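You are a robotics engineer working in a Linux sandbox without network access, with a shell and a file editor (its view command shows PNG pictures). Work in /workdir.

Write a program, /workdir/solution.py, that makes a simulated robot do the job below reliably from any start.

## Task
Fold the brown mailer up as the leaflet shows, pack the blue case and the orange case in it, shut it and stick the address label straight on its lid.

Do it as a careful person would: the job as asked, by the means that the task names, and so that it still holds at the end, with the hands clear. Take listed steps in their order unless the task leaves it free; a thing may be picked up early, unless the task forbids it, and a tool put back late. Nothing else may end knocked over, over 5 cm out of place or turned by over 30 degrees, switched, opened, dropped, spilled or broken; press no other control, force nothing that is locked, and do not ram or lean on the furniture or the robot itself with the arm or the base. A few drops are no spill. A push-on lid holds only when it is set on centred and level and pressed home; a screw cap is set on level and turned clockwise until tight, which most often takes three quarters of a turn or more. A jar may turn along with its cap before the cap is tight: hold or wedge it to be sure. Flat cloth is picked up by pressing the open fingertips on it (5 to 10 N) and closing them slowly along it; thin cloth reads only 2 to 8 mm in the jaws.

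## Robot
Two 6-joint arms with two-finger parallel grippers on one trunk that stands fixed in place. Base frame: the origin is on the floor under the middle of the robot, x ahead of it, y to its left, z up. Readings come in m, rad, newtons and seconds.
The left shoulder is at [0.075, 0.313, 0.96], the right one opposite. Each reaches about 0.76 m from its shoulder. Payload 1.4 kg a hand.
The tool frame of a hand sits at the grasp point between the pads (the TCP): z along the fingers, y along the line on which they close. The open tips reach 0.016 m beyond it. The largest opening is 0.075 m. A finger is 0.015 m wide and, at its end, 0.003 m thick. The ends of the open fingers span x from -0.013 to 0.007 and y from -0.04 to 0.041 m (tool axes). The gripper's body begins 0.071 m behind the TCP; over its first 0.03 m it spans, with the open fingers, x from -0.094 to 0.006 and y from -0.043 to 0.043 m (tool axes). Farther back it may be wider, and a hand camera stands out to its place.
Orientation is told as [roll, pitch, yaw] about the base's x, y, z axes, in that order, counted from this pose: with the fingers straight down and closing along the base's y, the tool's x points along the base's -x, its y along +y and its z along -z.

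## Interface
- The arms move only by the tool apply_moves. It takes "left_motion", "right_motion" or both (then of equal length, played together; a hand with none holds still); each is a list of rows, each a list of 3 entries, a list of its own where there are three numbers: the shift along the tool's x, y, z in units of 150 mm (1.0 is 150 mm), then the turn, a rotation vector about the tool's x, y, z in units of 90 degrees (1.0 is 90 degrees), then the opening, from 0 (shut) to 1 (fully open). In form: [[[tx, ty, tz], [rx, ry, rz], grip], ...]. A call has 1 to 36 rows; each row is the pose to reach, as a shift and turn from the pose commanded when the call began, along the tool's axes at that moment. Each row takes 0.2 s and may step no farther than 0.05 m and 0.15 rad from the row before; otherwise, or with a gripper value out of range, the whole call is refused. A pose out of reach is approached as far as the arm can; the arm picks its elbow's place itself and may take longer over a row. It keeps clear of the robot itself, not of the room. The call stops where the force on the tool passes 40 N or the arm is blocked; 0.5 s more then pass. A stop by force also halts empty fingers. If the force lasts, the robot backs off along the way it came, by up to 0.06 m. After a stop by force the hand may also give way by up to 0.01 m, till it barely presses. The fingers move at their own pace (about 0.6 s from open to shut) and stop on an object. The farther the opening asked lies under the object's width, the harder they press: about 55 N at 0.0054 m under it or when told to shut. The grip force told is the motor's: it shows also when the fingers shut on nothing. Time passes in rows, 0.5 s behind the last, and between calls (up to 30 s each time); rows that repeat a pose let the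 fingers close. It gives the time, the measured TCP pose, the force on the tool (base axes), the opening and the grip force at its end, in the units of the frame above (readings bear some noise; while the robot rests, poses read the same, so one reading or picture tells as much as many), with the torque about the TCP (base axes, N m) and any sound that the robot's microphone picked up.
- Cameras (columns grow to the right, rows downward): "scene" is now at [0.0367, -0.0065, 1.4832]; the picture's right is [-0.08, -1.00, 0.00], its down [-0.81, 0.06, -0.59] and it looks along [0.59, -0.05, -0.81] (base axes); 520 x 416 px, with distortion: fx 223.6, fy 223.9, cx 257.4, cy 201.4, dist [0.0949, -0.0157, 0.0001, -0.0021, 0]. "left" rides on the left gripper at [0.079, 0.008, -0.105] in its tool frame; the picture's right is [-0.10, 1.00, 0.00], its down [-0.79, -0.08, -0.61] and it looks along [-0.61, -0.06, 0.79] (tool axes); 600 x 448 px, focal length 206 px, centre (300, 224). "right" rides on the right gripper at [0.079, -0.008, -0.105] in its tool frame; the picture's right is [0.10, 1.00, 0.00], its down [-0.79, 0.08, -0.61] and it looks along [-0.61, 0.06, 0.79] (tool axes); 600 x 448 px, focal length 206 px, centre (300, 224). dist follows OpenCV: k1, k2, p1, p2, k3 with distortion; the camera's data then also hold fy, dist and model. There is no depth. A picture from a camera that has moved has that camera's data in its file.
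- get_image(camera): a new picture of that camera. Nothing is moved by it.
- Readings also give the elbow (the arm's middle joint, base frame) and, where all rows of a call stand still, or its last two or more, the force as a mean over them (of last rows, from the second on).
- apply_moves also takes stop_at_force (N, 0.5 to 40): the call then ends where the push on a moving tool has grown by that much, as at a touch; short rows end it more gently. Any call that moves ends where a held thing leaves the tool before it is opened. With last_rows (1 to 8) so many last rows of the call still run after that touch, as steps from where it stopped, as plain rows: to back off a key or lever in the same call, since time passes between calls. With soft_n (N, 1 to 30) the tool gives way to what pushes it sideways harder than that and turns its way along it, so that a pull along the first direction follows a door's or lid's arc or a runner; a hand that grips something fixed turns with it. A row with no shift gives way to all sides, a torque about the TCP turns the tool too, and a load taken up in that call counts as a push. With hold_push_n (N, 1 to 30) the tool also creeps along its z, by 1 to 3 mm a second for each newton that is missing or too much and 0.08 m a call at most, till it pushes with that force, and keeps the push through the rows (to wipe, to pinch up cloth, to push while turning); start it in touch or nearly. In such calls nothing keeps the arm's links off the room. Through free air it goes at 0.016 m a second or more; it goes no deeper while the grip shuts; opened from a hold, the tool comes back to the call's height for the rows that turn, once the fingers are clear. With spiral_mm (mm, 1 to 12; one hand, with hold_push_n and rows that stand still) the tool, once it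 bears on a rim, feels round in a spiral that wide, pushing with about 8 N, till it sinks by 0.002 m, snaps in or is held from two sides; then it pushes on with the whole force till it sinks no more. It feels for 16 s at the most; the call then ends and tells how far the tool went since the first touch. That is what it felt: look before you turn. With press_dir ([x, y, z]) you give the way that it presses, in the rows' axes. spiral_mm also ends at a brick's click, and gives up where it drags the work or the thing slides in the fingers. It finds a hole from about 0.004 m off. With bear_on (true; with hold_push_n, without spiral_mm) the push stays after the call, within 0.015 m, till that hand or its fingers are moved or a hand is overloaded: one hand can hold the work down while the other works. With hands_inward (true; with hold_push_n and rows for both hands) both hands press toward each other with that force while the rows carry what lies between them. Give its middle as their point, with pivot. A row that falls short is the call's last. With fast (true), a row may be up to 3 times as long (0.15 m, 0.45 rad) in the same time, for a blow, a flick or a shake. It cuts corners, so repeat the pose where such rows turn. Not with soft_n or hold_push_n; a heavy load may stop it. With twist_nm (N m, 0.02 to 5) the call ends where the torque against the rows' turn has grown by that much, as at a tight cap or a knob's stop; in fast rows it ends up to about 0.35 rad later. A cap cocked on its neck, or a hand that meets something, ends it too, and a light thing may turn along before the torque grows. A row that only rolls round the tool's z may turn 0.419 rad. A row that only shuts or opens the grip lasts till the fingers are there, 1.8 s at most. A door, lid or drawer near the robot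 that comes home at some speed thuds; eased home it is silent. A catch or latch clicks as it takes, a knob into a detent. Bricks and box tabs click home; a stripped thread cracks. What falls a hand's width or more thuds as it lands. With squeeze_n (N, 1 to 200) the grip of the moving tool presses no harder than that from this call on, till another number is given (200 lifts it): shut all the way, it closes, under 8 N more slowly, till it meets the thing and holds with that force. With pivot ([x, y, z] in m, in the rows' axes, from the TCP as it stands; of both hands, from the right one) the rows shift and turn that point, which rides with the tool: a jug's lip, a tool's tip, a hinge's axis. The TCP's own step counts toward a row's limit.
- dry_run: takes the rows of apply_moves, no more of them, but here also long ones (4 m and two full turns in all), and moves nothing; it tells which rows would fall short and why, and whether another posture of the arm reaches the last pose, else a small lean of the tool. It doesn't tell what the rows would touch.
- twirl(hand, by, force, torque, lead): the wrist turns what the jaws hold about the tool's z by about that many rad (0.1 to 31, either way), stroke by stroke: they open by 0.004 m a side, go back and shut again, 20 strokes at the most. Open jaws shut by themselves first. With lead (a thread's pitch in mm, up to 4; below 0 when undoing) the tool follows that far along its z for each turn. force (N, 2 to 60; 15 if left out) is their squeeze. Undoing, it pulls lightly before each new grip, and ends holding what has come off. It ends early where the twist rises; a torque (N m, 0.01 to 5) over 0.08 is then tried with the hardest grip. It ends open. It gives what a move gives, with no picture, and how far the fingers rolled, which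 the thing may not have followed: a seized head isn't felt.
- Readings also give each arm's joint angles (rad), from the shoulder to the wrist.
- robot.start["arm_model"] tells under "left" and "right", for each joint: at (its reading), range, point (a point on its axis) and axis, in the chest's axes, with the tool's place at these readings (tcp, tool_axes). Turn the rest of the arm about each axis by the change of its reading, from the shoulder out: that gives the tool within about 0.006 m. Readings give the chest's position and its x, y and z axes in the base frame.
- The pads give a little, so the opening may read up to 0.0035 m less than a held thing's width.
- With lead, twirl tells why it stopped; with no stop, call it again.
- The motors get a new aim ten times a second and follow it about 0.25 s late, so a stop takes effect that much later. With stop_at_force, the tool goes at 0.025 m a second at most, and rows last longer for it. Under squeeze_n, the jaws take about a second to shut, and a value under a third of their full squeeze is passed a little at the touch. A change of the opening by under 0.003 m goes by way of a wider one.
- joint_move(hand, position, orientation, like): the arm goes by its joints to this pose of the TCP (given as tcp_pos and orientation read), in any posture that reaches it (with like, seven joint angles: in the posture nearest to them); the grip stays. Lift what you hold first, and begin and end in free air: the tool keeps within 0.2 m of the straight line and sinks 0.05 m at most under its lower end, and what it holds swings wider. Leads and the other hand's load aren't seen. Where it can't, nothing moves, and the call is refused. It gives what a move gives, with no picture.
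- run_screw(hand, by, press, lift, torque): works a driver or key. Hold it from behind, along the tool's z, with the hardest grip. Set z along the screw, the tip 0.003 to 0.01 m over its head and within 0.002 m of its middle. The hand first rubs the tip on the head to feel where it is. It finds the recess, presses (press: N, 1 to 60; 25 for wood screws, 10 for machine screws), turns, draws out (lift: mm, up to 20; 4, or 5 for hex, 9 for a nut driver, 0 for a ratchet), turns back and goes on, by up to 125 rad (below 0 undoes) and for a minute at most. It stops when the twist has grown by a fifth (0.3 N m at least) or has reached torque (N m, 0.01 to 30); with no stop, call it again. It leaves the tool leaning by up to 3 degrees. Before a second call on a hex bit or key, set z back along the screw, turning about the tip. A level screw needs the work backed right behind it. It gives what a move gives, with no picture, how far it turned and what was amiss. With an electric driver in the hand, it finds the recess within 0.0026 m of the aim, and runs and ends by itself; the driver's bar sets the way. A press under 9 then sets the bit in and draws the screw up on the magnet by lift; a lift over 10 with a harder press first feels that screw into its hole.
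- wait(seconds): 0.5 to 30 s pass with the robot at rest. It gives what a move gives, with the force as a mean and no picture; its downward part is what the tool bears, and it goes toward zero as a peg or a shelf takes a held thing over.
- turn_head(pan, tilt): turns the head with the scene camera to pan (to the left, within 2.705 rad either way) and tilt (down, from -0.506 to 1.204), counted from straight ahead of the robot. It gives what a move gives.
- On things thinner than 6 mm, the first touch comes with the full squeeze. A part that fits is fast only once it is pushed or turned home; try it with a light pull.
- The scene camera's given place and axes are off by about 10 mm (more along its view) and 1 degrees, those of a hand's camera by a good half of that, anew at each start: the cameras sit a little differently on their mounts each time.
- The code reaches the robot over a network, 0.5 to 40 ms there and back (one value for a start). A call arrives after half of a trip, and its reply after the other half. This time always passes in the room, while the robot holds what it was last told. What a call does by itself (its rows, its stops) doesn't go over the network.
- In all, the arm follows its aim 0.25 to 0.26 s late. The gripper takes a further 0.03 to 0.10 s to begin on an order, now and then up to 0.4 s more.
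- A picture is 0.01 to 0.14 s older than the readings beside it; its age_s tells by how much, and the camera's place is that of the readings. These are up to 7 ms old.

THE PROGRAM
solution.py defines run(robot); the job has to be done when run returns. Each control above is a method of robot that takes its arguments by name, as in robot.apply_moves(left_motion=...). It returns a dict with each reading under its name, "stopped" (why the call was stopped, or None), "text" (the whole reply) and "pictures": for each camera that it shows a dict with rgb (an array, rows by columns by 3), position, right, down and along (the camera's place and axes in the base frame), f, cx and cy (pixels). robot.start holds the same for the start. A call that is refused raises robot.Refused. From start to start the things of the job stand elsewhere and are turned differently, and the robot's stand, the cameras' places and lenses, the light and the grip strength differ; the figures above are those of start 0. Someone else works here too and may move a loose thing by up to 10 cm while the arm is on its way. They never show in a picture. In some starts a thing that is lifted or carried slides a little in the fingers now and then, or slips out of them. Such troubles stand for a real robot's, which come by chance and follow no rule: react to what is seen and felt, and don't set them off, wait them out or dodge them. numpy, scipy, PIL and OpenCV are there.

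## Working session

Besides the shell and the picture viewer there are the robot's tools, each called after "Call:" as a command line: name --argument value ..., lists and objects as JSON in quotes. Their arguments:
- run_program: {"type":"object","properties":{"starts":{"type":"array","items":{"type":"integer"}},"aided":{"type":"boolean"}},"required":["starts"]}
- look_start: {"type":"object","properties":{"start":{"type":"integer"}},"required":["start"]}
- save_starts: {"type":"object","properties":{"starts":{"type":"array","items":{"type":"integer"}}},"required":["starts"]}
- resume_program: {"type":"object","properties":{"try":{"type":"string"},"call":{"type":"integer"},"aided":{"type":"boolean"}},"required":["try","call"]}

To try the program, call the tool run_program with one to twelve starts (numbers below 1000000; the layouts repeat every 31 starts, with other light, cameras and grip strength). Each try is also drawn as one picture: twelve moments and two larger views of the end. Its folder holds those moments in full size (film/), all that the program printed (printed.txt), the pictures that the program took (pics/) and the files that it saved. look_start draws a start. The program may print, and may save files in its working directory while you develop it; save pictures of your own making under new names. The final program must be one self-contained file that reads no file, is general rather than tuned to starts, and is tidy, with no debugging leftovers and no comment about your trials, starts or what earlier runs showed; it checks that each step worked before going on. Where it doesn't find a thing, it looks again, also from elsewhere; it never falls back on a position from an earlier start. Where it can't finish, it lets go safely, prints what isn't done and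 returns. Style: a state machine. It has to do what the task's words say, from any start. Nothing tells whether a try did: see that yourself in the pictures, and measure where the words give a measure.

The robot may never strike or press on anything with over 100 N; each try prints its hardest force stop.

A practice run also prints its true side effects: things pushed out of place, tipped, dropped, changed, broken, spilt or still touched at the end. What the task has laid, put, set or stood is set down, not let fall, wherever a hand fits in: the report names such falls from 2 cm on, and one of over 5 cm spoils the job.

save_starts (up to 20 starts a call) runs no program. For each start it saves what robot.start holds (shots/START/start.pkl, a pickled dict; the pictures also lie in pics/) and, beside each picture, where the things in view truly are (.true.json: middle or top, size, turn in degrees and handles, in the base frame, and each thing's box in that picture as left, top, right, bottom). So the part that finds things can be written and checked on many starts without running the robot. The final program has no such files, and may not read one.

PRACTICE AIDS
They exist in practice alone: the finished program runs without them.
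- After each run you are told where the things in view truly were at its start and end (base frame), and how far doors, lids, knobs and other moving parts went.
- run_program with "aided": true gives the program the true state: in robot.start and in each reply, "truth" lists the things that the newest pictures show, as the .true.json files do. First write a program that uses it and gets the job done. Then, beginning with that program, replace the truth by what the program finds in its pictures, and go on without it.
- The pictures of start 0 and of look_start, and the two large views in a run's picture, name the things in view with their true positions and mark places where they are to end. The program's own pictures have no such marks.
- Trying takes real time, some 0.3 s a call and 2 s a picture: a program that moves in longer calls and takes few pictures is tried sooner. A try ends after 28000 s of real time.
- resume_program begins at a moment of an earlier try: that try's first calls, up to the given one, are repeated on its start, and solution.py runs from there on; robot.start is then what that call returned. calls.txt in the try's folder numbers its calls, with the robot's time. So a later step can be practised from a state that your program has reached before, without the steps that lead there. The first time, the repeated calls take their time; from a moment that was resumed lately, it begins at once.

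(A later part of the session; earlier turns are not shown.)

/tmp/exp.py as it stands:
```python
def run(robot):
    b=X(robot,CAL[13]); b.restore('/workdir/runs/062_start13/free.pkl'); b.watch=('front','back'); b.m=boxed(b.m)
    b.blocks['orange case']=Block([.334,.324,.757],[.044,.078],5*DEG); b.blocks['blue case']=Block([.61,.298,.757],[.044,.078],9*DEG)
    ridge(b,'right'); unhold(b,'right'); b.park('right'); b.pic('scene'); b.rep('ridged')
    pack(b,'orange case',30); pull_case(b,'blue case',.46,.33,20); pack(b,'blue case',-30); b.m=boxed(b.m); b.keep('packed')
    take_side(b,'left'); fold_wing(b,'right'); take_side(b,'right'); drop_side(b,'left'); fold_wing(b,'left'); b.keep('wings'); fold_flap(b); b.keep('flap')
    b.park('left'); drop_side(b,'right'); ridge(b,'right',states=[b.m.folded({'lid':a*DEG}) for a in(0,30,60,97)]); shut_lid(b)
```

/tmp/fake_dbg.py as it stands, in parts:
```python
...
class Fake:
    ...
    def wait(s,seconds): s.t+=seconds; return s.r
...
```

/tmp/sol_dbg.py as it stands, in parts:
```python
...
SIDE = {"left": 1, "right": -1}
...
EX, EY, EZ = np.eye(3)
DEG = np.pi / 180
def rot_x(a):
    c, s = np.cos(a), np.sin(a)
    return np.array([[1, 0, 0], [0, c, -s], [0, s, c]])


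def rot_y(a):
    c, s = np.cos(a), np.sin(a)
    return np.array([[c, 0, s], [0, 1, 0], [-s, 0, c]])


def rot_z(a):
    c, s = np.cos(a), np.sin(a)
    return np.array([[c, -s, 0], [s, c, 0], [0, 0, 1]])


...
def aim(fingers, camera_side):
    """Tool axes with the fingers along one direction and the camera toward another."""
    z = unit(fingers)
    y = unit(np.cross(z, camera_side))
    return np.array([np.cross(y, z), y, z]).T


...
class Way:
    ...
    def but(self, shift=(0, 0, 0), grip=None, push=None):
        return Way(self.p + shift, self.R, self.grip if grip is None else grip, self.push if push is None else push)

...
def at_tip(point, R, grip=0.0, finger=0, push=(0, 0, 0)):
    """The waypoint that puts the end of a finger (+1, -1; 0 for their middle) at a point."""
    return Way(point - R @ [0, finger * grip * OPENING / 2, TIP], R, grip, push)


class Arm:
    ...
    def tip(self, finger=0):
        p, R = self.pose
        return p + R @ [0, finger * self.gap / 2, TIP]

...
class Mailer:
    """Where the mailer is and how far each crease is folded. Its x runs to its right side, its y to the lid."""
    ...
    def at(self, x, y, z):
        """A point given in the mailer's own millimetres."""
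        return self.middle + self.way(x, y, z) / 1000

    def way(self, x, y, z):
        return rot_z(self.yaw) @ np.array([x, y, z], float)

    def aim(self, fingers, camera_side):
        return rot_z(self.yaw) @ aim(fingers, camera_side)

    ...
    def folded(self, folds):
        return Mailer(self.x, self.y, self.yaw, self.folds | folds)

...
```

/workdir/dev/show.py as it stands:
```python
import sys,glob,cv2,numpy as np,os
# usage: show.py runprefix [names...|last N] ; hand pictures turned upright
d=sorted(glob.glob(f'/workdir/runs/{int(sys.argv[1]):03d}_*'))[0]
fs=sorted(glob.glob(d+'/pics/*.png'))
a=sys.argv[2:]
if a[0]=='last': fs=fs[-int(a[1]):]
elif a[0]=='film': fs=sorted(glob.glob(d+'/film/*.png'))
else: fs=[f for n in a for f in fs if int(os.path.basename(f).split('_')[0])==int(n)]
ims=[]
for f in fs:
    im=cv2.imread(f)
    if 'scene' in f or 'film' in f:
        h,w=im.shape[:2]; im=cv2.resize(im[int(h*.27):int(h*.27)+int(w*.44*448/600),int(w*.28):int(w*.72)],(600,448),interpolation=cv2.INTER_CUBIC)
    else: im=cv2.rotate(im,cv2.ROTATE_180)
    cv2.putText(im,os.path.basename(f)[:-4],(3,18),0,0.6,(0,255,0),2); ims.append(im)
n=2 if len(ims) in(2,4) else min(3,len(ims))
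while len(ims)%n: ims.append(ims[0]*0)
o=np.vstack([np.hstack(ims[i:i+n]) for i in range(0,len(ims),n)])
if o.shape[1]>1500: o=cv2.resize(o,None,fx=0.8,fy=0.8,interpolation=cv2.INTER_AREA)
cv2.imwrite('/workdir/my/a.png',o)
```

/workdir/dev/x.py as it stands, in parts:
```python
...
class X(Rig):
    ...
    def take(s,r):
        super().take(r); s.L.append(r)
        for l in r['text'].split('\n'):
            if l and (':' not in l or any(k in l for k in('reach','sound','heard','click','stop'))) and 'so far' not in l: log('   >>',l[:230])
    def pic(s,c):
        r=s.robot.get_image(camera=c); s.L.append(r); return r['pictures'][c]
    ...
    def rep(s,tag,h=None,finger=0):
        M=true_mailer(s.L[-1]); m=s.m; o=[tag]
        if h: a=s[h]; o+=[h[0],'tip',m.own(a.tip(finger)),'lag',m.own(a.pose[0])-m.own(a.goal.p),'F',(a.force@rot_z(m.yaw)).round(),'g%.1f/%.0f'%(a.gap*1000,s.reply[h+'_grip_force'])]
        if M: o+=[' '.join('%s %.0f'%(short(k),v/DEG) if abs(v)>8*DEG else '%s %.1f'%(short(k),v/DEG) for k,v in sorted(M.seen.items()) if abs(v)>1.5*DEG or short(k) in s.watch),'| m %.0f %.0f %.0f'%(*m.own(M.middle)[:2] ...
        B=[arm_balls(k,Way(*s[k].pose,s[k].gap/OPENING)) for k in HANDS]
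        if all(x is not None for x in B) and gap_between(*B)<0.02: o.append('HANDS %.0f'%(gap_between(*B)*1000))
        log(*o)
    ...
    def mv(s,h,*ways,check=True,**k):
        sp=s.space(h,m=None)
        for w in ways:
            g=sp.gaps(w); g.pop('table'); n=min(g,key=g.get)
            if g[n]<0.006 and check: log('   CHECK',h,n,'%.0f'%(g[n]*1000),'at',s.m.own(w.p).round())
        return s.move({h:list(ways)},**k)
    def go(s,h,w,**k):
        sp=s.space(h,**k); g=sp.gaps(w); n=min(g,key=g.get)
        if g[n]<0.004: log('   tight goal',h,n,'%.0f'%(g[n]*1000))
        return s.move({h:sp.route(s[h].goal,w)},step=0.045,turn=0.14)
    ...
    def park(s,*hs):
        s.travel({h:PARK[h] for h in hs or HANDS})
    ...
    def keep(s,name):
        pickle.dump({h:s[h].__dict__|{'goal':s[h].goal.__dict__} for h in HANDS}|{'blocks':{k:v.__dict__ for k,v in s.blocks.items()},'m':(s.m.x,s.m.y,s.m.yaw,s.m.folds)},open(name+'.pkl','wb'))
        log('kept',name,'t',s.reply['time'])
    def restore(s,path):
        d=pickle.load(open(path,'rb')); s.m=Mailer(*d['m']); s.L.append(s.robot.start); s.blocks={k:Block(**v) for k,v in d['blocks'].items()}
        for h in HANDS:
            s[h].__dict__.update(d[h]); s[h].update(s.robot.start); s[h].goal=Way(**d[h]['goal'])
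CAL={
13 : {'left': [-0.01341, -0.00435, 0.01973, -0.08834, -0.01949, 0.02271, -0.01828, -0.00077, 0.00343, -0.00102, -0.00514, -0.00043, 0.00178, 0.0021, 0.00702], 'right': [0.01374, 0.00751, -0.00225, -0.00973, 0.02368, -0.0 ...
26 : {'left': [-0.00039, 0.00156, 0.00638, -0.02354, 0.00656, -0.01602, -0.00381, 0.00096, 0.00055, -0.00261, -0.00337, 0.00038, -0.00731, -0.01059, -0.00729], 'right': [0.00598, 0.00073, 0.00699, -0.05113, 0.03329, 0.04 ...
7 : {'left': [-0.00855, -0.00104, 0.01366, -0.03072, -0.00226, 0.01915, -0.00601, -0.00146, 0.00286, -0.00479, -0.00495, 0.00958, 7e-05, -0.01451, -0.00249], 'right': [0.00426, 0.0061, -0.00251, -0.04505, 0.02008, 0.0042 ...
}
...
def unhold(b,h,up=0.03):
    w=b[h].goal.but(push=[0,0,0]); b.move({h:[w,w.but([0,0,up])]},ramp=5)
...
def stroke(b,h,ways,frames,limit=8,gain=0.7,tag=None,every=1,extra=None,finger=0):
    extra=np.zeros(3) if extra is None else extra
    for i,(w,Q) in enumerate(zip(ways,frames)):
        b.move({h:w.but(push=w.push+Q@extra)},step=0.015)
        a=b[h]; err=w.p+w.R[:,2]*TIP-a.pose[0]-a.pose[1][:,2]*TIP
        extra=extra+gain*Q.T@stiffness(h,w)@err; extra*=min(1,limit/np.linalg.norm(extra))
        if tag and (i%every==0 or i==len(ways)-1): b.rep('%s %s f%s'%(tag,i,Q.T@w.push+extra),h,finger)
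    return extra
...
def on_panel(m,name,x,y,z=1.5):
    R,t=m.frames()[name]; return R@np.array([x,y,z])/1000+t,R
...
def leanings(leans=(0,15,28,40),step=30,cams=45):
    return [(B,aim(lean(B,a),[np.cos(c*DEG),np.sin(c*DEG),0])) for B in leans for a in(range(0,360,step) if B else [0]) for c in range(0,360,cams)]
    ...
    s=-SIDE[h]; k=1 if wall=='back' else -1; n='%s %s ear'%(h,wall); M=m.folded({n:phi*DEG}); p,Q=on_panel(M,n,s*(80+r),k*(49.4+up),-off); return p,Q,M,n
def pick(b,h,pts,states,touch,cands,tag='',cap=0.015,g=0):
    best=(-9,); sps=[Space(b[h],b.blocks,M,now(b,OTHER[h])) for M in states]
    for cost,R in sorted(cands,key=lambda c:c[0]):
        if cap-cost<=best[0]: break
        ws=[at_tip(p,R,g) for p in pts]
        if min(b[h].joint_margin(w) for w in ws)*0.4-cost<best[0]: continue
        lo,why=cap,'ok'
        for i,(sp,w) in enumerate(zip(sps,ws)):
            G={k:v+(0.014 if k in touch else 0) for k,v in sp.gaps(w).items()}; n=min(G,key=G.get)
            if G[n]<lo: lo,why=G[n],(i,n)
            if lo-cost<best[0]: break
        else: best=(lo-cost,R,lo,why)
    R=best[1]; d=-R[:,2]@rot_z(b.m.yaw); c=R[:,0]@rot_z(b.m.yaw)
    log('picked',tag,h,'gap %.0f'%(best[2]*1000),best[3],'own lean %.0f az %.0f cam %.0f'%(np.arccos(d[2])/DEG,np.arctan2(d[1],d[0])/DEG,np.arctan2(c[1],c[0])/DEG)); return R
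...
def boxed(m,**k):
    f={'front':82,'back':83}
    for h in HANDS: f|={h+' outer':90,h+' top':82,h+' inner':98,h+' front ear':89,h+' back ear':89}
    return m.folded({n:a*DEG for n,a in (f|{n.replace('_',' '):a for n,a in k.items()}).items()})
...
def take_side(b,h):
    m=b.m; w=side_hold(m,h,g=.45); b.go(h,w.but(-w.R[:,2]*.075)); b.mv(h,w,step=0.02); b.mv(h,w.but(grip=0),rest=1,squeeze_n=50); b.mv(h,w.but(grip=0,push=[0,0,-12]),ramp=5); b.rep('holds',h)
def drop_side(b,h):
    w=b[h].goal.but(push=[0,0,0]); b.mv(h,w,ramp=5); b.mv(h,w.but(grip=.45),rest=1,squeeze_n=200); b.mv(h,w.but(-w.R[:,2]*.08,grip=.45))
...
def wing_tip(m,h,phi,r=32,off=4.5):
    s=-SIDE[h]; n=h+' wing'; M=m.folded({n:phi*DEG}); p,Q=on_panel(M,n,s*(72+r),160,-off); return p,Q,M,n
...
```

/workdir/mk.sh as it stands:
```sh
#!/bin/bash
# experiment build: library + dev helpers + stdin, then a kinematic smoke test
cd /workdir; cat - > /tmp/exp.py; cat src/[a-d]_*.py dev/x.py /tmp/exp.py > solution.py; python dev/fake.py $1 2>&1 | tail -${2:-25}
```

View /workdir/my/a.png

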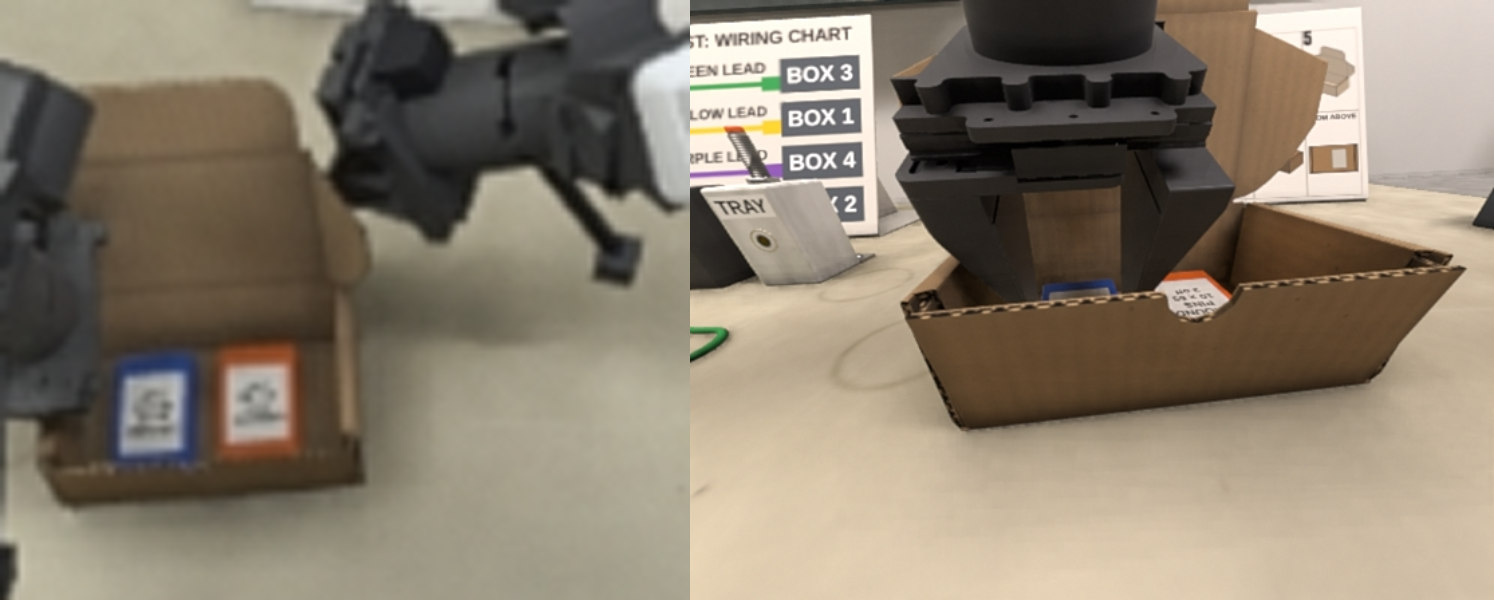

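```bash
cd /workdir && cat >> dev/x.py <<'E'
def fold_wing(b,h,top=158,T=1.8,r=36,up=1.5):
    m=b.m; L=lambda a:m.folded({'lid':-np.interp(a,[0,35,75,110],[0,7,7,4])*DEG}); tip=lambda a:wing_tip(L(a),h,a,r); s=-SIDE[h]
    A=(-25,0,35,70,105,135,top); E=[tip(a) for a in A]; n=E[0][3]
    R=pick(b,h,[e[0] for e in E],[m]+[e[2] for e in E[1:]],(n,),[(B*1e-4,R) for B,R in leanings((20,30,40,50),20,20)],tag=n)
    W=lambda a,T,N=0,U=0:at_tip(tip(a)[0],R,0,push=tip(a)[1]@[-s*N,U,T])
    b.go(h,W(-35,0)); b.mv(h,W(-5,0),W(12,T*.7),step=0.012)
    for a in (30,45,60,75): b.mv(h,W(a,T*.8,T*.6,up*.6),step=0.012); b.rep('wing %d'%a,h)
    A=(95,120,140,top,top); stroke(b,h,[W(a,T) for a in A],[tip(a)[1] for a in A],limit=2,tag='wing',every=4)
    b.take(b.robot.wait(seconds=3))
    b.mv(h,W(130,T*.4),W(100,0),W(70,0),W(70,0).but(-R[:,2]*.03),step=0.015); b.pic('scene'); b.rep('released',h); b.m=m.folded({n:85*DEG})
E
cat > /tmp/e5.py <<'E'
def run(robot):
    b=X(robot,CAL[13]); b.restore('/workdir/runs/063_start13/packed.pkl'); b.watch=('front','back'); b.m=boxed(b.m)
    take_side(b,'left'); fold_wing(b,'right'); take_side(b,'right'); drop_side(b,'left'); fold_wing(b,'left'); b.park('left'); b.pic('scene'); b.rep('done'); b.keep('wings')
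E
./mk.sh v 80 < /tmp/e5.py | grep -v "lag"
```

```text
picked right wing right gap 10 (6, 'joints') own lean 20 az -34 cam -170
picked left wing left gap 10 (1, 'left wing') own lean 20 az -114 cam 3
   tight goal left left wing 2
done  | m 0 0 0 
kept wings t 0.0
fake time 56
```

Call:
resume_program --try "runs/063_start13" --call 228 --aided true

```text
start 13: the program ran to its end; ended at 498 s after 41 calls; force stops 0; side effects: pin mailer right side is still touched; pin mailer right inner is still touched; picture: runs/064_start13/film.png
truly, at the start (base frame, m): brown mailer middle [0.431, -0.007, 0.741], turned -88.0 degrees; blue case middle [0.578, 0.268, 0.748], turned 11.0 degrees; brown mailer inside top [0.435, -0.006, 0.743], turned -88.0 degrees; orange case middle [0.593, 0.175, 0.748], turned 90.0 degrees; address label middle [0.512, -0.339, 0.815], turned -79.0 degrees; brown mailer right front ear middle [0.359, -0.11, 0.741], turned to -0.0 degrees (shut 90.0, open 0.0); brown mailer right outer wall middle [0.434, -0.118, 0.741], turned to -0.0 degrees (shut 90.0, open 0.0); brown mailer front wall middle [0.354, -0.009, 0.741], turned to 0.0 degrees (shut 90.0, open 0.0); brown mailer right wall top middle [0.435, -0.148, 0.741], turned to -0.0 degrees (shut 90.0, open 0.0); brown mailer left front ear middle [0.352, 0.092, 0.741], turned to -0.0 degrees (shut 90.0, open 0.0); brown mailer right inner wall middle [0.436, -0.178, 0.741], turned to -0.0 degrees (shut 90.0, open 0.0); brown mailer left inner wall middle [0.426, 0.165, 0.741], turned to -0.0 degrees (shut 90.0, open 0.0); brown mailer left wall top middle [0.427, 0.135, 0.741], turned to -0.0 degrees (shut 90.0, open 0.0); brown mailer left outer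 wall middle [0.428, 0.104, 0.741], turned to -0.0 degrees (shut 90.0, open 0.0); brown mailer right back ear middle [0.51, -0.106, 0.741], turned to 0.0 degrees (shut 90.0, open 0.0); brown mailer back wall middle [0.508, -0.004, 0.741], turned to -0.0 degrees (shut 90.0, open 0.0)
truly, at the end (base frame, m): brown mailer middle [0.436, 0.121, 0.741], turned -84.0 degrees; blue case middle [0.429, 0.153, 0.751], turned 96.0 degrees; brown mailer inside top [0.44, 0.121, 0.743], turned -84.0 degrees; orange case middle [0.437, 0.094, 0.751], turned 96.0 degrees; address label middle [0.512, -0.339, 0.815], turned -79.0 degrees; brown mailer right outer wall middle [0.444, 0.038, 0.769], turned to 90.2 degrees (shut 90.0, open 0.0); brown mailer right inner wall middle [0.443, 0.045, 0.77], turned to 96.5 degrees (shut 90.0, open 0.0); brown mailer right front ear middle [0.412, 0.038, 0.77], turned to 89.7 degrees (shut 90.0, open 0.0); brown mailer right wall top middle [0.444, 0.042, 0.797], turned to 84.0 degrees (shut 90.0, open 0.0); brown mailer right back ear middle [0.475, 0.045, 0.77], turned to 89.7 degrees (shut 90.0, open 0.0); brown mailer front wall middle [0.383, 0.116, 0.768], turned to 82.0 degrees (shut 90.0, open 0.0); brown mailer back wall middle [0.488, 0.126, 0.769], turned to 83.0 degrees (shut 90.0, open 0.0); brown mailer right lid wing middle [0.505, 0.036, 0.844], turned to 2.4 degrees (shut 90.0, open 0.0); brown mailer lid middle [0.497, 0.127, 0.844], turned to 0.6 degrees (shut 90.0, open 0.0); brown mailer left inner wall middle [0.428, 0.197, 0.771], turned to 99.3 degrees (shut 90.0, open 0.0); brown mailer left front ear middle [0.396, 0.198, 0.77], turned to 89.3 degrees (shut 90.0, open 0.0)
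truly, parts that move: brown mailer right front ear turns from 90 (shut) to 0 (open) degrees: -0 at the start, -0 to 89.8 on the way, 89.7 at the end; brown mailer right outer wall turns from 90 (shut) to 0 (open) degrees: -0 at the start, -0 to 90.4 on the way, 90.2 at the end; brown mailer front wall turns from 90 (shut) to 0 (open) degrees: 0 at the start, 0 to 82 on the way, 82 at the end; brown mailer right wall top turns from 90 (shut) to 0 (open) degrees: -0 at the start, -0 to 84.3 on the way, 84 at the end; brown mailer left front ear turns from 90 (shut) to 0 (open) degrees: -0 at the start, -0 to 89.8 on the way, 89.3 at the end; brown mailer right inner wall turns from 90 (shut) to 0 (open) degrees: -0 at the start, -0 to 106.9 on the way, 96.5 at the end; brown mailer left inner wall turns from 90 (shut) to 0 (open) degrees: -0 at the start, -0 to 100.1 on the way, 99.3 at the end; brown mailer left wall top turns from 90 (shut) to 0 (open) degrees: -0 at the start, -0 to 81.1 on the way, 79.8 at the end
```

```bash
cd /workdir && ./l
```

```text
holds l tip [-80.9  -0.5  13.4] lag [-0.9 -0.5 -0.6] F [ 1. -1. 16.] g8.3/52 back 83 front 82 lbe 89 lfe 89 li 100 lo 90 lt 80 ri 96 rt 83 | m 1 -0 0 
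picked right wing right gap 9 (0, 'right wing') own lean 20 az -14 cam 49
   tight goal right right wing -5
wing 30 r tip [101.6  69.  123.2] lag [-4.1 12.2  9.8] F [-1.  5.  0.] g0.0/41 back 83 front 82 lbe 89 lfe 89 li 100 lo 90 lt 80 lid 4.9 rt 83 rw 11 | m 1 -1 -1 
wing 45 r tip [100.2  66.4 126.9] lag [-1.2 16.4 11.4] F [1. 4. 1.] g0.0/40 back 83 front 82 lbe 89 lfe 89 li 100 lo 90 lt 81 rt 83 rw 10 | m 1 -1 -1 
wing 60 r tip [ 98.8  64.9 129. ] lag [ 3.7 21.4 12. ] F [3. 2. 0.] g0.0/40 back 83 front 82 lbe 89 lfe 89 li 100 lo 90 lt 81 rt 83 rw 11 | m 1 -1 -1 
wing 75 r tip [ 96.4  63.3 132.2] lag [ 9.2 24.6 13.9] F [4. 2. 0.] g0.0/40 back 83 front 82 lbe 89 lfe 89 li 100 lo 90 lt 81 rt 83 rw 10 | m 1 -1 -1 
wing 0 f[ 1.  -1.2  3.1] r tip [ 95.3  59.9 132.1] lag [19.9 26.  13.9] F [5. 4. 3.] g0.0/40 back 83 front 82 lbe 89 lfe 89 li 100 lo 90 lt 81 rt 83 rw 16 | m 1 -1 -1 
wing 4 f[ 1.6 -1.2  2.1] r tip [ 78.8  80.2 134.4] lag [36.7 30.4 20.2] F [7. 4. 7.] g0.0/40 back 83 front 82 lbe 90 lfe 90 li 100 lo 90 lt 81 rw 4.1 | m -3 2 1 z1 t1
released r tip [103.2  37.2 143.2] lag [ 3.1  1.  -2.6] F [ 1. -3. -0.] g0.0/40 back 83 front 82 lbe 89 lfe 89 li 100 lo 90 lt 81 rt 83 rw 3.2 | m -4 0 -1 
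holds r tip [78.1 -2.2 11.6] lag [-1.7 -2.1 -2.3] F [-2.  1. 11.] g8.7/52 front 82 lbe 89 lfe 89 li 100 lo 90 lt 81 rbe 89 rfe 89 ri 97 ro 90 rt 84 | m -4 0 -1 
picked left wing left gap 9 (1, 'left wing') own lean 20 az -174 cam 6
wing 30 l tip [-101.5   60.9  117.3] lag [4.4 4.5 4. ] F [-2.  3.  1.] g0.2/40 back 83 front 82 lt 80 lw 7.3 lid 4.7 rbe 89 rfe 89 ri 97 ro 90 rt 84 | m -4 -1 -1 
wing 45 l tip [-99.   59.5 121. ] lag [ 2.4 10.   5.7] F [-1.  2.  1.] g0.2/40 back 83 front 82 lt 80 lw 8 lid 4.9 rbe 89 rfe 89 ri 97 ro 90 rt 84 | m -4 -1 -1 
wing 60 l tip [-96.6  59.  123.7] lag [-1.5 15.8  6.7] F [-3.  3.  1.] g0.2/40 back 83 front 82 lt 80 lw 9 rbe 89 rfe 89 ri 97 ro 90 rt 84 | m -4 -1 0 
wing 75 l tip [-92.4  59.6 126.5] lag [-5.2 21.   8.4] F [-3.  2.  1.] g0.2/40 back 83 front 82 lw 7.9 lid 4.8 rbe 89 rfe 89 ri 97 ro 90 rt 84 | m -4 -1 0 
wing 0 f[-1.  -1.2  3. ] l tip [-87.6  59.3 127.7] lag [-12.5  25.3   9.5] F [-5.  3.  0.] g0.2/40 back 83 front 82 lw 7.6 lid 4.8 rbe 89 rfe 89 ri 97 ro 90 rt 84 | m -3 -1 0 
wing 4 f[-1.5 -1.2  2.1] l tip [-64.9  78.3 127.3] lag [-23.4  28.5  13. ] F [-8. -1.  4.] g0.2/40 back 83 front 82 lid -1.6 rbe 90 rfe 90 ri 96 ro 90 rt 84 rw 2.2 | m 0 0 -1 z2 t1
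released l tip [-98.1  38.2 145.2] lag [ 2.   0.6 -0.7] F [ 1.  2. -0.] g0.2/41 back 83 front 82 lt 80 rbe 90 rfe 90 ri 96 ro 90 rt 84 rw 2.4 | m 1 -4 2 
done back 83 front 82 lfe 89 li 99 rbe 90 rfe 90 ri 96 ro 90 rt 84 rw 2.4 | m 1 -4 2 
kept wings t 498.0
269 498.0 s get_image
```

```bash
cd /workdir && cat >> dev/x.py <<'E'
def flap_pose(m,h,phi,beta,r,g,gam=30,x=25,z=1.5,push=(0,0,0)):
    s=-SIDE[h]; p,Q=on_panel(m.folded({'flap':phi*DEG}),'flap',s*x,200.2+r,z); R=rot_z(m.yaw)@rot_x(beta*DEG)@rot_y(s*gam*DEG)@aim([0,0,-1],[s,0,0])
    return at_tip(p,R,g,push=m.way(*push))
def hold_flap(b,h,lid=-12):
    m=b.m; w=flap_pose(m,h,max(10,m.folds['flap']/DEG),25,14,.8)
    b.go(h,w.but(-w.R[:,2]*.06)); b.mv(h,w,step=0.015); b.m=m=m.folded({'lid':lid*DEG,'flap':39*DEG})
    b.mv(h,flap_pose(m,h,39,20,12,0),rest=2,squeeze_n=40); b.mv(h,flap_pose(m,h,39,20,12,0,push=(0,1,-3))); b.rep('has flap',h)
def drop_flap(b,h):
    w=b[h].goal.but(push=[0,0,0]); b.mv(h,w,ramp=5); b.mv(h,w.but(grip=.8),rest=1,squeeze_n=200); b.mv(h,w.but(-w.R[:,2]*.07,grip=.8)); b.m=b.m.folded({'lid':0,'flap':0})
def fold_wing(b,h,top=158,T=1.8,r=32):
    m=b.m; tip=lambda a:wing_tip(m,h,a,r); s=-SIDE[h]
    A=(-25,0,35,70,105,135,top); E=[tip(a) for a in A]; n=E[0][3]
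    R=pick(b,h,[e[0] for e in E],[m]+[e[2] for e in E[1:]],(n,),[(B*2e-5,R) for B,R in leanings((30,45,60,75),20,20)],tag=n)
    W=lambda a,T:at_tip(tip(a)[0],R,0,push=tip(a)[1]@[0,0,T])
    b.go(h,W(-35,0)); b.mv(h,W(-5,0),W(12,T*.7),step=0.012)
    for a in (30,60): b.mv(h,W(a,T),step=0.012); b.rep('wing %d'%a,h)
    A=(90,120,140,top,top); stroke(b,h,[W(a,T) for a in A],[tip(a)[1] for a in A],limit=2,tag='wing',every=4)
    b.take(b.robot.wait(seconds=3))
    b.mv(h,W(130,T*.4),W(100,0),W(70,0),W(70,0).but(-R[:,2]*.03),step=0.015); b.pic('scene'); b.rep('released',h); b.m=m.folded({n:85*DEG})
def bend_flap(b,h):
    m=b.m
    for phi in (70,95,112): b.mv(h,flap_pose(m,h,phi,phi-19,12,0,push=(0,1,-1)),step=0.015); b.rep('flap %d'%phi,h)
    b.take(b.robot.wait(seconds=2)); b.mv(h,flap_pose(m,h,65,46,12,0),step=0.02); drop_flap(b,h); b.m=b.m.folded({'flap':60*DEG}); b.pic('scene'); b.rep('bent',h)
E
cat > /tmp/e5.py <<'E'
def run(robot):
    b=X(robot,CAL[13]); b.restore('/workdir/runs/063_start13/packed.pkl'); b.watch=('front','back'); b.m=boxed(b.m)
    hold_flap(b,'left'); fold_wing(b,'right'); b.park('right'); drop_flap(b,'left'); b.park('left'); b.pic('scene'); b.rep('one')
    hold_flap(b,'right'); fold_wing(b,'left'); b.park('left'); b.pic('scene'); b.rep('two'); b.keep('wings'); bend_flap(b,'right'); b.keep('bent')
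E
./mk.sh v 80 < /tmp/e5.py | grep -v "lag"
```

```text
picked right wing right gap 10 (2, 'right wing') own lean 60 az -94 cam -176
   tight goal right right wing -5
one  | m 0 0 0 
picked left wing left gap 10 (0, 'left wing') own lean 30 az -134 cam -36
   tight goal left left wing -7
two  | m 0 0 0 
kept wings t 0.0
kept bent t 0.0
fake time 76
```

```bash
cd /workdir && python - <<'E'
s=open('dev/x.py').read()
s=s.replace("def pick(b,h,pts,states,touch,cands,tag='',cap=0.015,g=0):","def pick(b,h,pts,states,touch,cands,tag='',cap=0.015,g=0,free=0):").replace("G={k:v+(0.014 if k in touch else 0) for","G={k:v+((0.014 if i>=free else 0.005) if k in touch else 0) for")
s=s.replace("""    A=(-25,0,35,70,105,135,top); E=[tip(a) for a in A]; n=E[0][3]
    R=pick(b,h,[e[0] for e in E],[m]+[e[2] for e in E[1:]],(n,),[(B*2e-5,R) for B,R in leanings((30,45,60,75),20,20)],tag=n)""","""    A=(-35,0,35,70,105,135,top); E=[tip(a) for a in A]; n=E[0][3]
    R=pick(b,h,[e[0] for e in E],[m]+[e[2] for e in E[1:]],(n,),[(B*2e-5,R) for B,R in leanings((30,45,60,75),20,20)],tag=n,free=1)""")
open('dev/x.py','w').write(s)
E
./mk.sh v 80 < /tmp/e5.py | grep -v "lag"
```

```text
picked right wing right gap 6 (6, 'lid') own lean 45 az 6 cam -174
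one  | m 0 0 0 
picked left wing left gap 9 (6, 'lid') own lean 60 az -174 cam 6
two  | m 0 0 0 
kept wings t 0.0
kept bent t 0.0
fake time 78
```

Call:
resume_program --try "runs/063_start13" --call 228 --aided true

```text
start 13: the program ran to its end; ended at 521 s after 49 calls; force stops 0; side effects: none; picture: runs/065_start13/film.png
truly, at the start (base frame, m): brown mailer middle [0.431, -0.007, 0.741], turned -88.0 degrees; blue case middle [0.578, 0.268, 0.748], turned 11.0 degrees; brown mailer inside top [0.435, -0.006, 0.743], turned -88.0 degrees; orange case middle [0.593, 0.175, 0.748], turned 90.0 degrees; address label middle [0.512, -0.339, 0.815], turned -79.0 degrees; brown mailer right front ear middle [0.359, -0.11, 0.741], turned to -0.0 degrees (shut 90.0, open 0.0); brown mailer right outer wall middle [0.434, -0.118, 0.741], turned to -0.0 degrees (shut 90.0, open 0.0); brown mailer front wall middle [0.354, -0.009, 0.741], turned to 0.0 degrees (shut 90.0, open 0.0); brown mailer right wall top middle [0.435, -0.148, 0.741], turned to -0.0 degrees (shut 90.0, open 0.0); brown mailer left front ear middle [0.352, 0.092, 0.741], turned to -0.0 degrees (shut 90.0, open 0.0); brown mailer right inner wall middle [0.436, -0.178, 0.741], turned to -0.0 degrees (shut 90.0, open 0.0); brown mailer left inner wall middle [0.426, 0.165, 0.741], turned to -0.0 degrees (shut 90.0, open 0.0); brown mailer left wall top middle [0.427, 0.135, 0.741], turned to -0.0 degrees (shut 90.0, open 0.0); brown mailer left outer wall middle [0.428, 0.104, 0.741], turned to -0.0 degrees (shut 90.0, open 0.0); brown mailer right back ear middle [0.51, -0.106, 0.741], turned to 0.0 degrees (shut 90.0, open 0.0); brown mailer back wall middle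 [0.508, -0.004, 0.741], turned to -0.0 degrees (shut 90.0, open 0.0)
truly, at the end (base frame, m): brown mailer middle [0.473, 0.125, 0.741], turned -86.0 degrees; blue case middle [0.462, 0.157, 0.751], turned 94.0 degrees; brown mailer inside top [0.477, 0.126, 0.743], turned -86.0 degrees; orange case middle [0.467, 0.098, 0.751], turned 93.0 degrees; brown mailer tuck flap middle [0.519, 0.129, 0.91], turned to 43.9 degrees (shut 90.0, open 0.0); brown mailer right lid wing middle [0.517, 0.056, 0.845], turned to 89.5 degrees (shut 90.0, open 0.0); brown mailer lid middle [0.532, 0.129, 0.844], turned to 4.5 degrees (shut 90.0, open 0.0); brown mailer right wall top middle [0.479, 0.045, 0.797], turned to 83.2 degrees (shut 90.0, open 0.0); brown mailer right inner wall middle [0.478, 0.049, 0.771], turned to 96.0 degrees (shut 90.0, open 0.0); brown mailer right outer wall middle [0.479, 0.042, 0.769], turned to 89.4 degrees (shut 90.0, open 0.0); brown mailer right front ear middle [0.447, 0.043, 0.77], turned to 89.3 degrees (shut 90.0, open 0.0); brown mailer right back ear middle [0.51, 0.048, 0.77], turned to 89.3 degrees (shut 90.0, open 0.0); brown mailer left lid wing middle [0.507, 0.202, 0.845], turned to 85.3 degrees (shut 90.0, open 0.0); brown mailer front wall middle [0.42, 0.122, 0.768], turned to 81.8 degrees (shut 90.0, open 0.0); brown mailer back wall middle [0.526, 0.129, 0.769], turned to 82.6 degrees (shut 90.0, open 0.0); brown mailer left wall top middle [0.467, 0.205, 0.797], turned to 79.9 degrees (shut 90.0, open 0.0)
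truly, parts that move: brown mailer right front ear turns from 90 (shut) to 0 (open) degrees: -0 at the start, -0 to 89.4 on the way, 89.3 at the end; brown mailer right outer wall turns from 90 (shut) to 0 (open) degrees: -0 at the start, -0 to 89.4 on the way, 89.4 at the end; brown mailer front wall turns from 90 (shut) to 0 (open) degrees: 0 at the start, 0 to 82 on the way, 81.8 at the end; brown mailer right wall top turns from 90 (shut) to 0 (open) degrees: -0 at the start, -0 to 83.4 on the way, 83.2 at the end; brown mailer left front ear turns from 90 (shut) to 0 (open) degrees: -0 at the start, -0 to 89.3 on the way, 89.3 at the end; brown mailer right inner wall turns from 90 (shut) to 0 (open) degrees: -0 at the start, -0 to 96 on the way, 96 at the end; brown mailer left inner wall turns from 90 (shut) to 0 (open) degrees: -0 at the start, -0 to 99.2 on the way, 99.2 at the end; brown mailer left wall top turns from 90 (shut) to 0 (open) degrees: -0 at the start, -0 to 80 on the way, 79.9 at the end
```

```bash
cd /workdir && ./l | sed -E 's/ (l|r)(be|fe|i|o|t) [0-9]+//g'; python dev/show.py 65 last 6
```

```text
has flap l tip [-27.3  78.5 154.4] lag [-2.2 -4.3 -3.4] F [ 0. -4.  4.] g2.2/44 back 82 flap 24 lid 2.2 | m -0 14 -1 
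picked right wing right gap 6 (6, 'lid') own lean 45 az 6 cam -174
wing 30 r tip [100.6  67.2 108.4] lag [-2.   3.1 -3.8] F [1. 3. 0.] g0.0/37 back 82 flap 24 lid 2.1 rw 14 | m -0 13 -1 
wing 60 r tip [ 96.8  58.3 110.1] lag [ 3.4  7.1 -6.4] F [ 2.  2. -1.] g0.0/38 back 82 flap 24 lid 2.1 rw 34 | m -0 13 -1 
wing 0 f[ 1.2 -0.2  2.7] r tip [ 85.6  53.7 116.6] lag [ 7.4  9.2 -2.2] F [3. 2. 1.] g0.0/37 back 82 flap 24 lid 2.1 rw 63 | m -0 13 -1 
wing 4 f[0.5 0.6 1.5] r tip [ 44.   58.7 114.9] lag [-0.6  1.1  0.5] F [ 2. -2. -1.] g0.0/38 back 82 flap 24 lid 2.3 rw 156 | m -1 15 -1 
released r tip [110.8  50.  137.2] lag [ 1.1  0.2 -1.8] F [ 0.  0. -0.] g0.0/37 back 82 flap 24 lid 2.3 rw 90 | m -1 15 0 
one | m -1 15 -1 
has flap r tip [ 26.   83.6 155.2] lag [ 1.   0.5 -2.7] F [-3.  1.  6.] g2.3/49 back 82 flap 26 rw 90 | m -1 17 0 
picked left wing left gap 9 (6, 'lid') own lean 60 az -174 cam 6
wing 30 l tip [-99.4  65.4 111.2] lag [ 3.3  1.4 -1. ] F [-0.  2.  0.] g0.0/40 back 82 flap 26 lw 30 rw 90 | m -1 16 0 
wing 60 l tip [-94.3  54.  115.8] lag [-1.1  3.1 -0.9] F [-3.  2. -1.] g0.0/40 back 82 flap 26 lw 52 rw 90 | m -1 16 0 
wing 0 f[-1.   0.1  1.5] l tip [-78.7  46.6 117.7] lag [-0.7  2.6 -1.4] F [-2.  2. -2.] g0.0/40 back 82 flap 26 lw 83 rw 90 | m -1 16 0 
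wing 4 f[0.2 0.2 0.5] l tip [-42.1  57.1 114.4] lag [ 2.5 -0.3  0. ] F [-0. -0. -0.] g0.0/40 back 82 flap 26 lw 149 rw 90 | m -1 17 0 
released l tip [-115.    44.3  132.6] lag [-0.6 -0.6 -0.3] F [ 0. -1. -0.] g0.0/40 back 82 flap 26 lw 85 rw 90 | m -1 17 0 
two back 82 flap 26 lw 85 rw 90 | m -1 17 0 
kept wings t 509.2
flap 70 r tip [ 25.3  78.2 156.3] lag [0.3 0.3 2.1] F [-0.  0.  2.] g2.1/48 back 82 flap 55 front 82 lw 85 lid 3.7 rw 90 | m -1 17 0 
flap 95 r tip [ 25.   76.6 153.7] lag [-0.  1.  4.] F [ 1. -2.  3.] g2.1/49 back 82 flap 80 front 82 lw 85 lid 3.9 rw 90 | m -2 18 0 
flap 112 r tip [ 24.5  75.7 152.2] lag [-0.5  0.4  5.9] F [ 0. -2.  3.] g2.1/48 back 82 flap 84 front 82 lw 85 lid 16 rw 90 | m -3 37 0 
bent r tip [ 60.1  36.9 196.9] lag [ 0.1  1.9 -0.3] F [-1.  2.  0.] g60.1/0 back 83 flap 44 front 82 lw 85 lid 4.5 rw 90 | m -1 33 0 
kept bent t 520.8
277 520.8 s get_image
```

```bash
cd /workdir && cat >> dev/x.py <<'E'
def ridge2(b,h,F=18,B=30,y=-5):
    m=b.m; s=-SIDE[h]; R=rot_z(m.yaw)@rot_y(s*B*DEG)@aim([0,0,-1],[s,0,0])
    w=at_tip(m.at(s*78.5,y,61),R,.7); b.go(h,w.but(-R[:,2]*.04)); b.mv(h,w.but([0,0,.006]),w.but(push=[0,0,-2]),w.but(push=[0,0,-F]),step=0.008,ramp=3,rest=1); b.rep('ridge',h)
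def tuck_way(m,h,back,lid,flap,beta,g,T=0,r=32,x=12,gam=20,off=2,on='flap',D=0):
    s=-SIDE[h]; M=m.folded({'back':back*DEG,'lid':lid*DEG,'flap':flap*DEG}); p,Q=on_panel(M,on,s*x,200.2+(r if on=='flap' else -r),-off)
    R=rot_z(m.yaw)@rot_x(beta*DEG)@rot_y(s*gam*DEG)@aim([0,0,-1],[s,0,0]); f=-np.sign(R[:,1]@m.way(0,1,0))*(1 if on=='flap' else -1)
    w=at_tip(p,R,g,f,push=Q[:,2]*T-D*EZ); w.f=f; return w
def tuck(b,h):
    m=b.m; W=lambda *a,**k:tuck_way(m,h,*a,**k); f0=m.folds['flap']/DEG; w=W(83,3,f0,0,.6,off=25); f=w.f
    b.go(h,w); b.mv(h,W(83,3,f0,0,.6,off=4),step=0.01)
    for st,be,T in (((84,12,f0+14),0,1),((86,25,76),5,2),((88,40,92),12,2.8),((89,52,102),20,3.2),((89,62,105),25,3.3),((89,70,102),25,3.2)):
        b.mv(h,W(*st,be,.6,T),step=0.012); b.rep('tuck %s'%(st,),h,f); (st[1] in(40,62,70)) and b.pic('scene')
    b.keep('tucked')
    b.mv(h,W(89,75,98,25,.6,1.5,on='lid',r=35),W(89,78,98,25,1,2,on='lid',r=35),step=0.01); b.rep('lid',h,-f)
    for a,T in ((84,3),(90,4),(91,8)): b.mv(h,W(89,a,92,20,1,T,on='lid',r=35),step=0.01,rest=1); b.rep('lid %d'%a,h,-f)
    b.pic('scene'); b.keep('pressed'); w=b[h].goal.but(push=[0,0,0]); b.mv(h,w,w.but([0,0,.06]),step=0.01); b.pic('scene'); b.rep('free',h)
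E
cat > /tmp/e5.py <<'E'
def run(robot):
    b=X(robot,CAL[13]); b.restore('/workdir/runs/065_start13/bent.pkl'); b.watch=('front','back','lid'); b.m=boxed(Mailer(.473,.125,-86*DEG),lid=4,flap=44,left_wing=86,right_wing=90)
    ridge2(b,'right'); tuck(b,'left'); b.park('left'); unhold(b,'right'); b.park('right'); b.pic('scene'); b.rep('end'); b.take(robot.wait(seconds=20)); b.pic('scene'); b.rep('later'); b.keep('shut')
E
./mk.sh v 80 < /tmp/e5.py | grep -v "lag"
```

```text
   tight goal left joints -92
fake time 7
Traceback (most recent call last):
  File "/workdir/dev/fake.py", line 28, in <module>
    try: g['run'](f)
         ~~~~~~~~^^^
  File "/workdir/solution.py", line 895, in run
    ridge2(b,'right'); tuck(b,'left'); b.park('left'); unhold(b,'right'); b.park('right'); b.pic('scene'); b.rep('end'); b.take(robot.wait(seconds=20)); b.pic('scene'); b.rep('later'); b.keep('shut')
                       ~~~~^^^^^^^^^^
  File "/workdir/solution.py", line 886, in tuck
    b.go(h,w); b.mv(h,W(83,3,f0,0,.6,off=4),step=0.01)
    ~~~~^^^^^
  File "/workdir/solution.py", line 515, in go
    return s.move({h:sp.route(s[h].goal,w)},step=0.045,turn=0.14)
                     ~~~~~~~~^^^^^^^^^^^^^
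  File "/workdir/solution.py", line 417, in route
    raise Trouble("a pose is out of the %s arm's reach" % self.hand)
Trouble: a pose is out of the left arm's reach
```

```bash
cd /workdir && python - <<'E'
s=open('dev/x.py').read()
s=s.replace("w=W(83,3,f0,0,.6,off=25)","w=W(83,3,f0,12,.6,off=25)").replace("W(83,3,f0,0,.6,off=4)","W(83,3,f0,12,.6,off=4)").replace("((84,12,f0+14),0,1),((86,25,76),5,2),((88,40,92),12,2.8)","((84,12,f0+14),12,1),((86,25,76),12,2),((88,40,92),15,2.8)").replace("r=32,x=12,gam=20,off=2","r=32,x=12,gam=35,off=2")
open('dev/x.py','w').write(s)
E
./mk.sh v 80 < /tmp/e5.py | grep -v "lag"
```

```text
kept tucked t 0.0
kept pressed t 0.0
end  | m 1 -33 0 
later  | m 1 -33 0 
kept shut t 0.0
fake time 56
```

Call:
resume_program --try "runs/065_start13" --call 277 --aided true

```text
start 13: the program ran to its end; ended at 580 s after 26 calls; force stops 1, the hardest at 40 N; side effects: none; picture: runs/066_start13/film.png
truly, at the start (base frame, m): brown mailer middle [0.431, -0.007, 0.741], turned -88.0 degrees; blue case middle [0.578, 0.268, 0.748], turned 11.0 degrees; brown mailer inside top [0.435, -0.006, 0.743], turned -88.0 degrees; orange case middle [0.593, 0.175, 0.748], turned 90.0 degrees; address label middle [0.512, -0.339, 0.815], turned -79.0 degrees; brown mailer right front ear middle [0.359, -0.11, 0.741], turned to -0.0 degrees (shut 90.0, open 0.0); brown mailer right outer wall middle [0.434, -0.118, 0.741], turned to -0.0 degrees (shut 90.0, open 0.0); brown mailer front wall middle [0.354, -0.009, 0.741], turned to 0.0 degrees (shut 90.0, open 0.0); brown mailer right wall top middle [0.435, -0.148, 0.741], turned to -0.0 degrees (shut 90.0, open 0.0); brown mailer left front ear middle [0.352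, 0.092, 0.741], turned to -0.0 degrees (shut 90.0, open 0.0); brown mailer right inner wall middle [0.436, -0.178, 0.741], turned to -0.0 degrees (shut 90.0, open 0.0); brown mailer left inner wall middle [0.426, 0.165, 0.741], turned to -0.0 degrees (shut 90.0, open 0.0); brown mailer left wall top middle [0.427, 0.135, 0.741], turned to -0.0 degrees (shut 90.0, open 0.0); brown mailer left outer wall middle [0.428, 0.104, 0.741], turned to -0.0 degrees (shut 90.0, open 0.0); brown mailer right back ear middle [0.51, -0.106, 0.741], turned to 0.0 degrees (shut 90.0, open 0.0); brown mailer back wall middle [0.508, -0.004, 0.741], turned to -0.0 degrees (shut 90.0, open 0.0)
truly, at the end (base frame, m): brown mailer middle [0.43, 0.158, 0.741], turned -72.0 degrees; blue case middle [0.412, 0.186, 0.751], turned 109.0 degrees; brown mailer inside top [0.434, 0.159, 0.743], turned -72.0 degrees; orange case middle [0.43, 0.129, 0.751], turned 108.0 degrees; address label middle [0.512, -0.339, 0.815], turned -79.0 degrees; yellow lead middle [0.363, 0.462, 0.743]; brown mailer left lid wing middle [0.45, 0.242, 0.847], turned to 85.0 degrees (shut 90.0, open 0.0); brown mailer left wall top middle [0.405, 0.234, 0.797], turned to 79.9 degrees (shut 90.0, open 0.0); green lead middle [0.445, 0.462, 0.743]; yellow plug middle [0.34, 0.588, 0.748], turned 4.0 degrees; brown mailer left front ear middle [0.374, 0.224, 0.77], turned to 89.3 degrees (shut 90.0, open 0.0); brown mailer left outer wall middle [0.404, 0.237, 0.769], turned to 89.5 degrees (shut 90.0, open 0.0); brown mailer left inner wall middle [0.406, 0.231, 0.771], turned to 99.2 degrees (shut 90.0, open 0.0); brown mailer tuck flap middle [0.482, 0.175, 0.906], turned to 57.5 degrees (shut 90.0, open 0.0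); yellow plug middle [0.386, 0.588, 0.748], turned 175.0 degrees; brown mailer left back ear middle [0.435, 0.244, 0.77], turned to 89.3 degrees (shut 90.0, open 0.0)
truly, parts that move: brown mailer right front ear turns from 90 (shut) to 0 (open) degrees: -0 at the start, -0 to 89.4 on the way, 89.4 at the end; brown mailer right outer wall turns from 90 (shut) to 0 (open) degrees: -0 at the start, -0 to 89.4 on the way, 89.4 at the end; brown mailer front wall turns from 90 (shut) to 0 (open) degrees: 0 at the start, 0 to 82 on the way, 81.5 at the end; brown mailer right wall top turns from 90 (shut) to 0 (open) degrees: -0 at the start, -0 to 83.4 on the way, 83.2 at the end; brown mailer left front ear turns from 90 (shut) to 0 (open) degrees: -0 at the start, -0 to 89.3 on the way, 89.3 at the end; brown mailer right inner wall turns from 90 (shut) to 0 (open) degrees: -0 at the start, -0 to 96 on the way, 96 at the end; brown mailer left inner wall turns from 90 (shut) to 0 (open) degrees: -0 at the start, -0 to 99.2 on the way, 99.2 at the end; brown mailer left wall top turns from 90 (shut) to 0 (open) degrees: -0 at the start, -0 to 80 on the way, 79.9 at the end
```

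```bash
cd /workdir && ./l | sed -E 's/ (l|r)(be|fe|i|o|t) [0-9]+//g'; python dev/show.py 66 last 6
```

```text
ridge r tip [ 95.1 -12.3  36.9] lag [ 15.7  -6.8 -23.6] F [ 3. -1. 13.] g52.9/0 back 82 flap 120 front 82 lid 12 rw 98 | m -16 5 6 z3 t4
tuck (84, 12, 58.0) l tip [-14.2  13.1 164. ] lag [-2.1 -4.8 -5. ] F [-0.  1. -1.] g44.5/0 back 82 flap 120 front 82 lw 85 lid 13 rw 98 | m -17 6 6 z3 t3
tuck (86, 25, 76) l tip [-15.9 -16.9 138.4] lag [-3.8 -3.7 -7.2] F [0. 2. 1.] g44.5/0 back 82 flap 120 front 82 lw 85 lid 13 rw 98 | m -17 6 6 z3 t2
tuck (88, 40, 92) l tip [-16.2 -28.6 111.9] lag [-4.1  5.  -1.8] F [-0.  0.  0.] g44.5/0 flap 120 front 82 lw 85 lid 13 rw 98 | m -17 6 6 z3 t3
tuck (89, 52, 102) l tip [-16.3 -26.3  94.3] lag [-4.4 13.8  5.1] F [0. 0. 1.] g44.5/0 flap 120 front 82 lw 85 lid 13 rw 98 | m -17 6 6 z3 t2
tuck (89, 62, 105) l tip [-14.4 -25.2  83.2] lag [-2.6 17.2 11.3] F [ 0.  2. -0.] g44.5/0 flap 120 front 82 lw 85 lid 13 rw 98 | m -17 7 6 z2 t2
tuck (89, 70, 102) l tip [-13.6 -27.6  69.4] lag [-1.8 17.6 10.4] F [-0. -1.  1.] g44.5/0 flap 120 front 82 lw 85 lid 13 | m -17 7 6 z2 t2
kept tucked t 541.2
   >> stopped in row 4 (right hand): the force on the tool passed its limit at 40 N (the readings are from after the stop); the commanded pose is now the measured one
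lid l tip [-14.8  14.9  91.4] lag [0. 0. 0.] F [-0.  0. -1.] g75.2/0 front 82 lw 85 lid 3.9 | m -18 2 10 
lid 84 l tip [-10.9   1.4  78.2] lag [ 1.3 10.8  8.8] F [-2. -0.  6.] g74.6/0 back 82 front 82 lid 0.6 | m -18 0 10 z12 t14
lid 90 l tip [-12.9 -10.2  57.2] lag [-0.9 -0.  -3.9] F [-1.  2.  5.] g74.8/0 back 82 front 82 lid 2.6 | m -17 -35 15 
lid 91 l tip [-18.1 -26.9  41.9] lag [ -5.6 -16.7 -15.3] F [-0.  1.  6.] g74.8/0 back 82 front 82 | m -17 -46 14 z9 t10
kept pressed t 546.2
free l tip [-11.4 -55.2  99.9] lag [ 0.7 -9.2 -7.4] F [ 1.  0. -3.] g75.1/0 back 82 flap 41 front 82 lw 85 lid -2.2 rw 90 | m -18 -54 18 
end flap 58 lw 85 | m -36 -41 14 
later flap 58 lw 85 | m -36 -41 14 
kept shut t 579.7
303 579.7 s get_image
```

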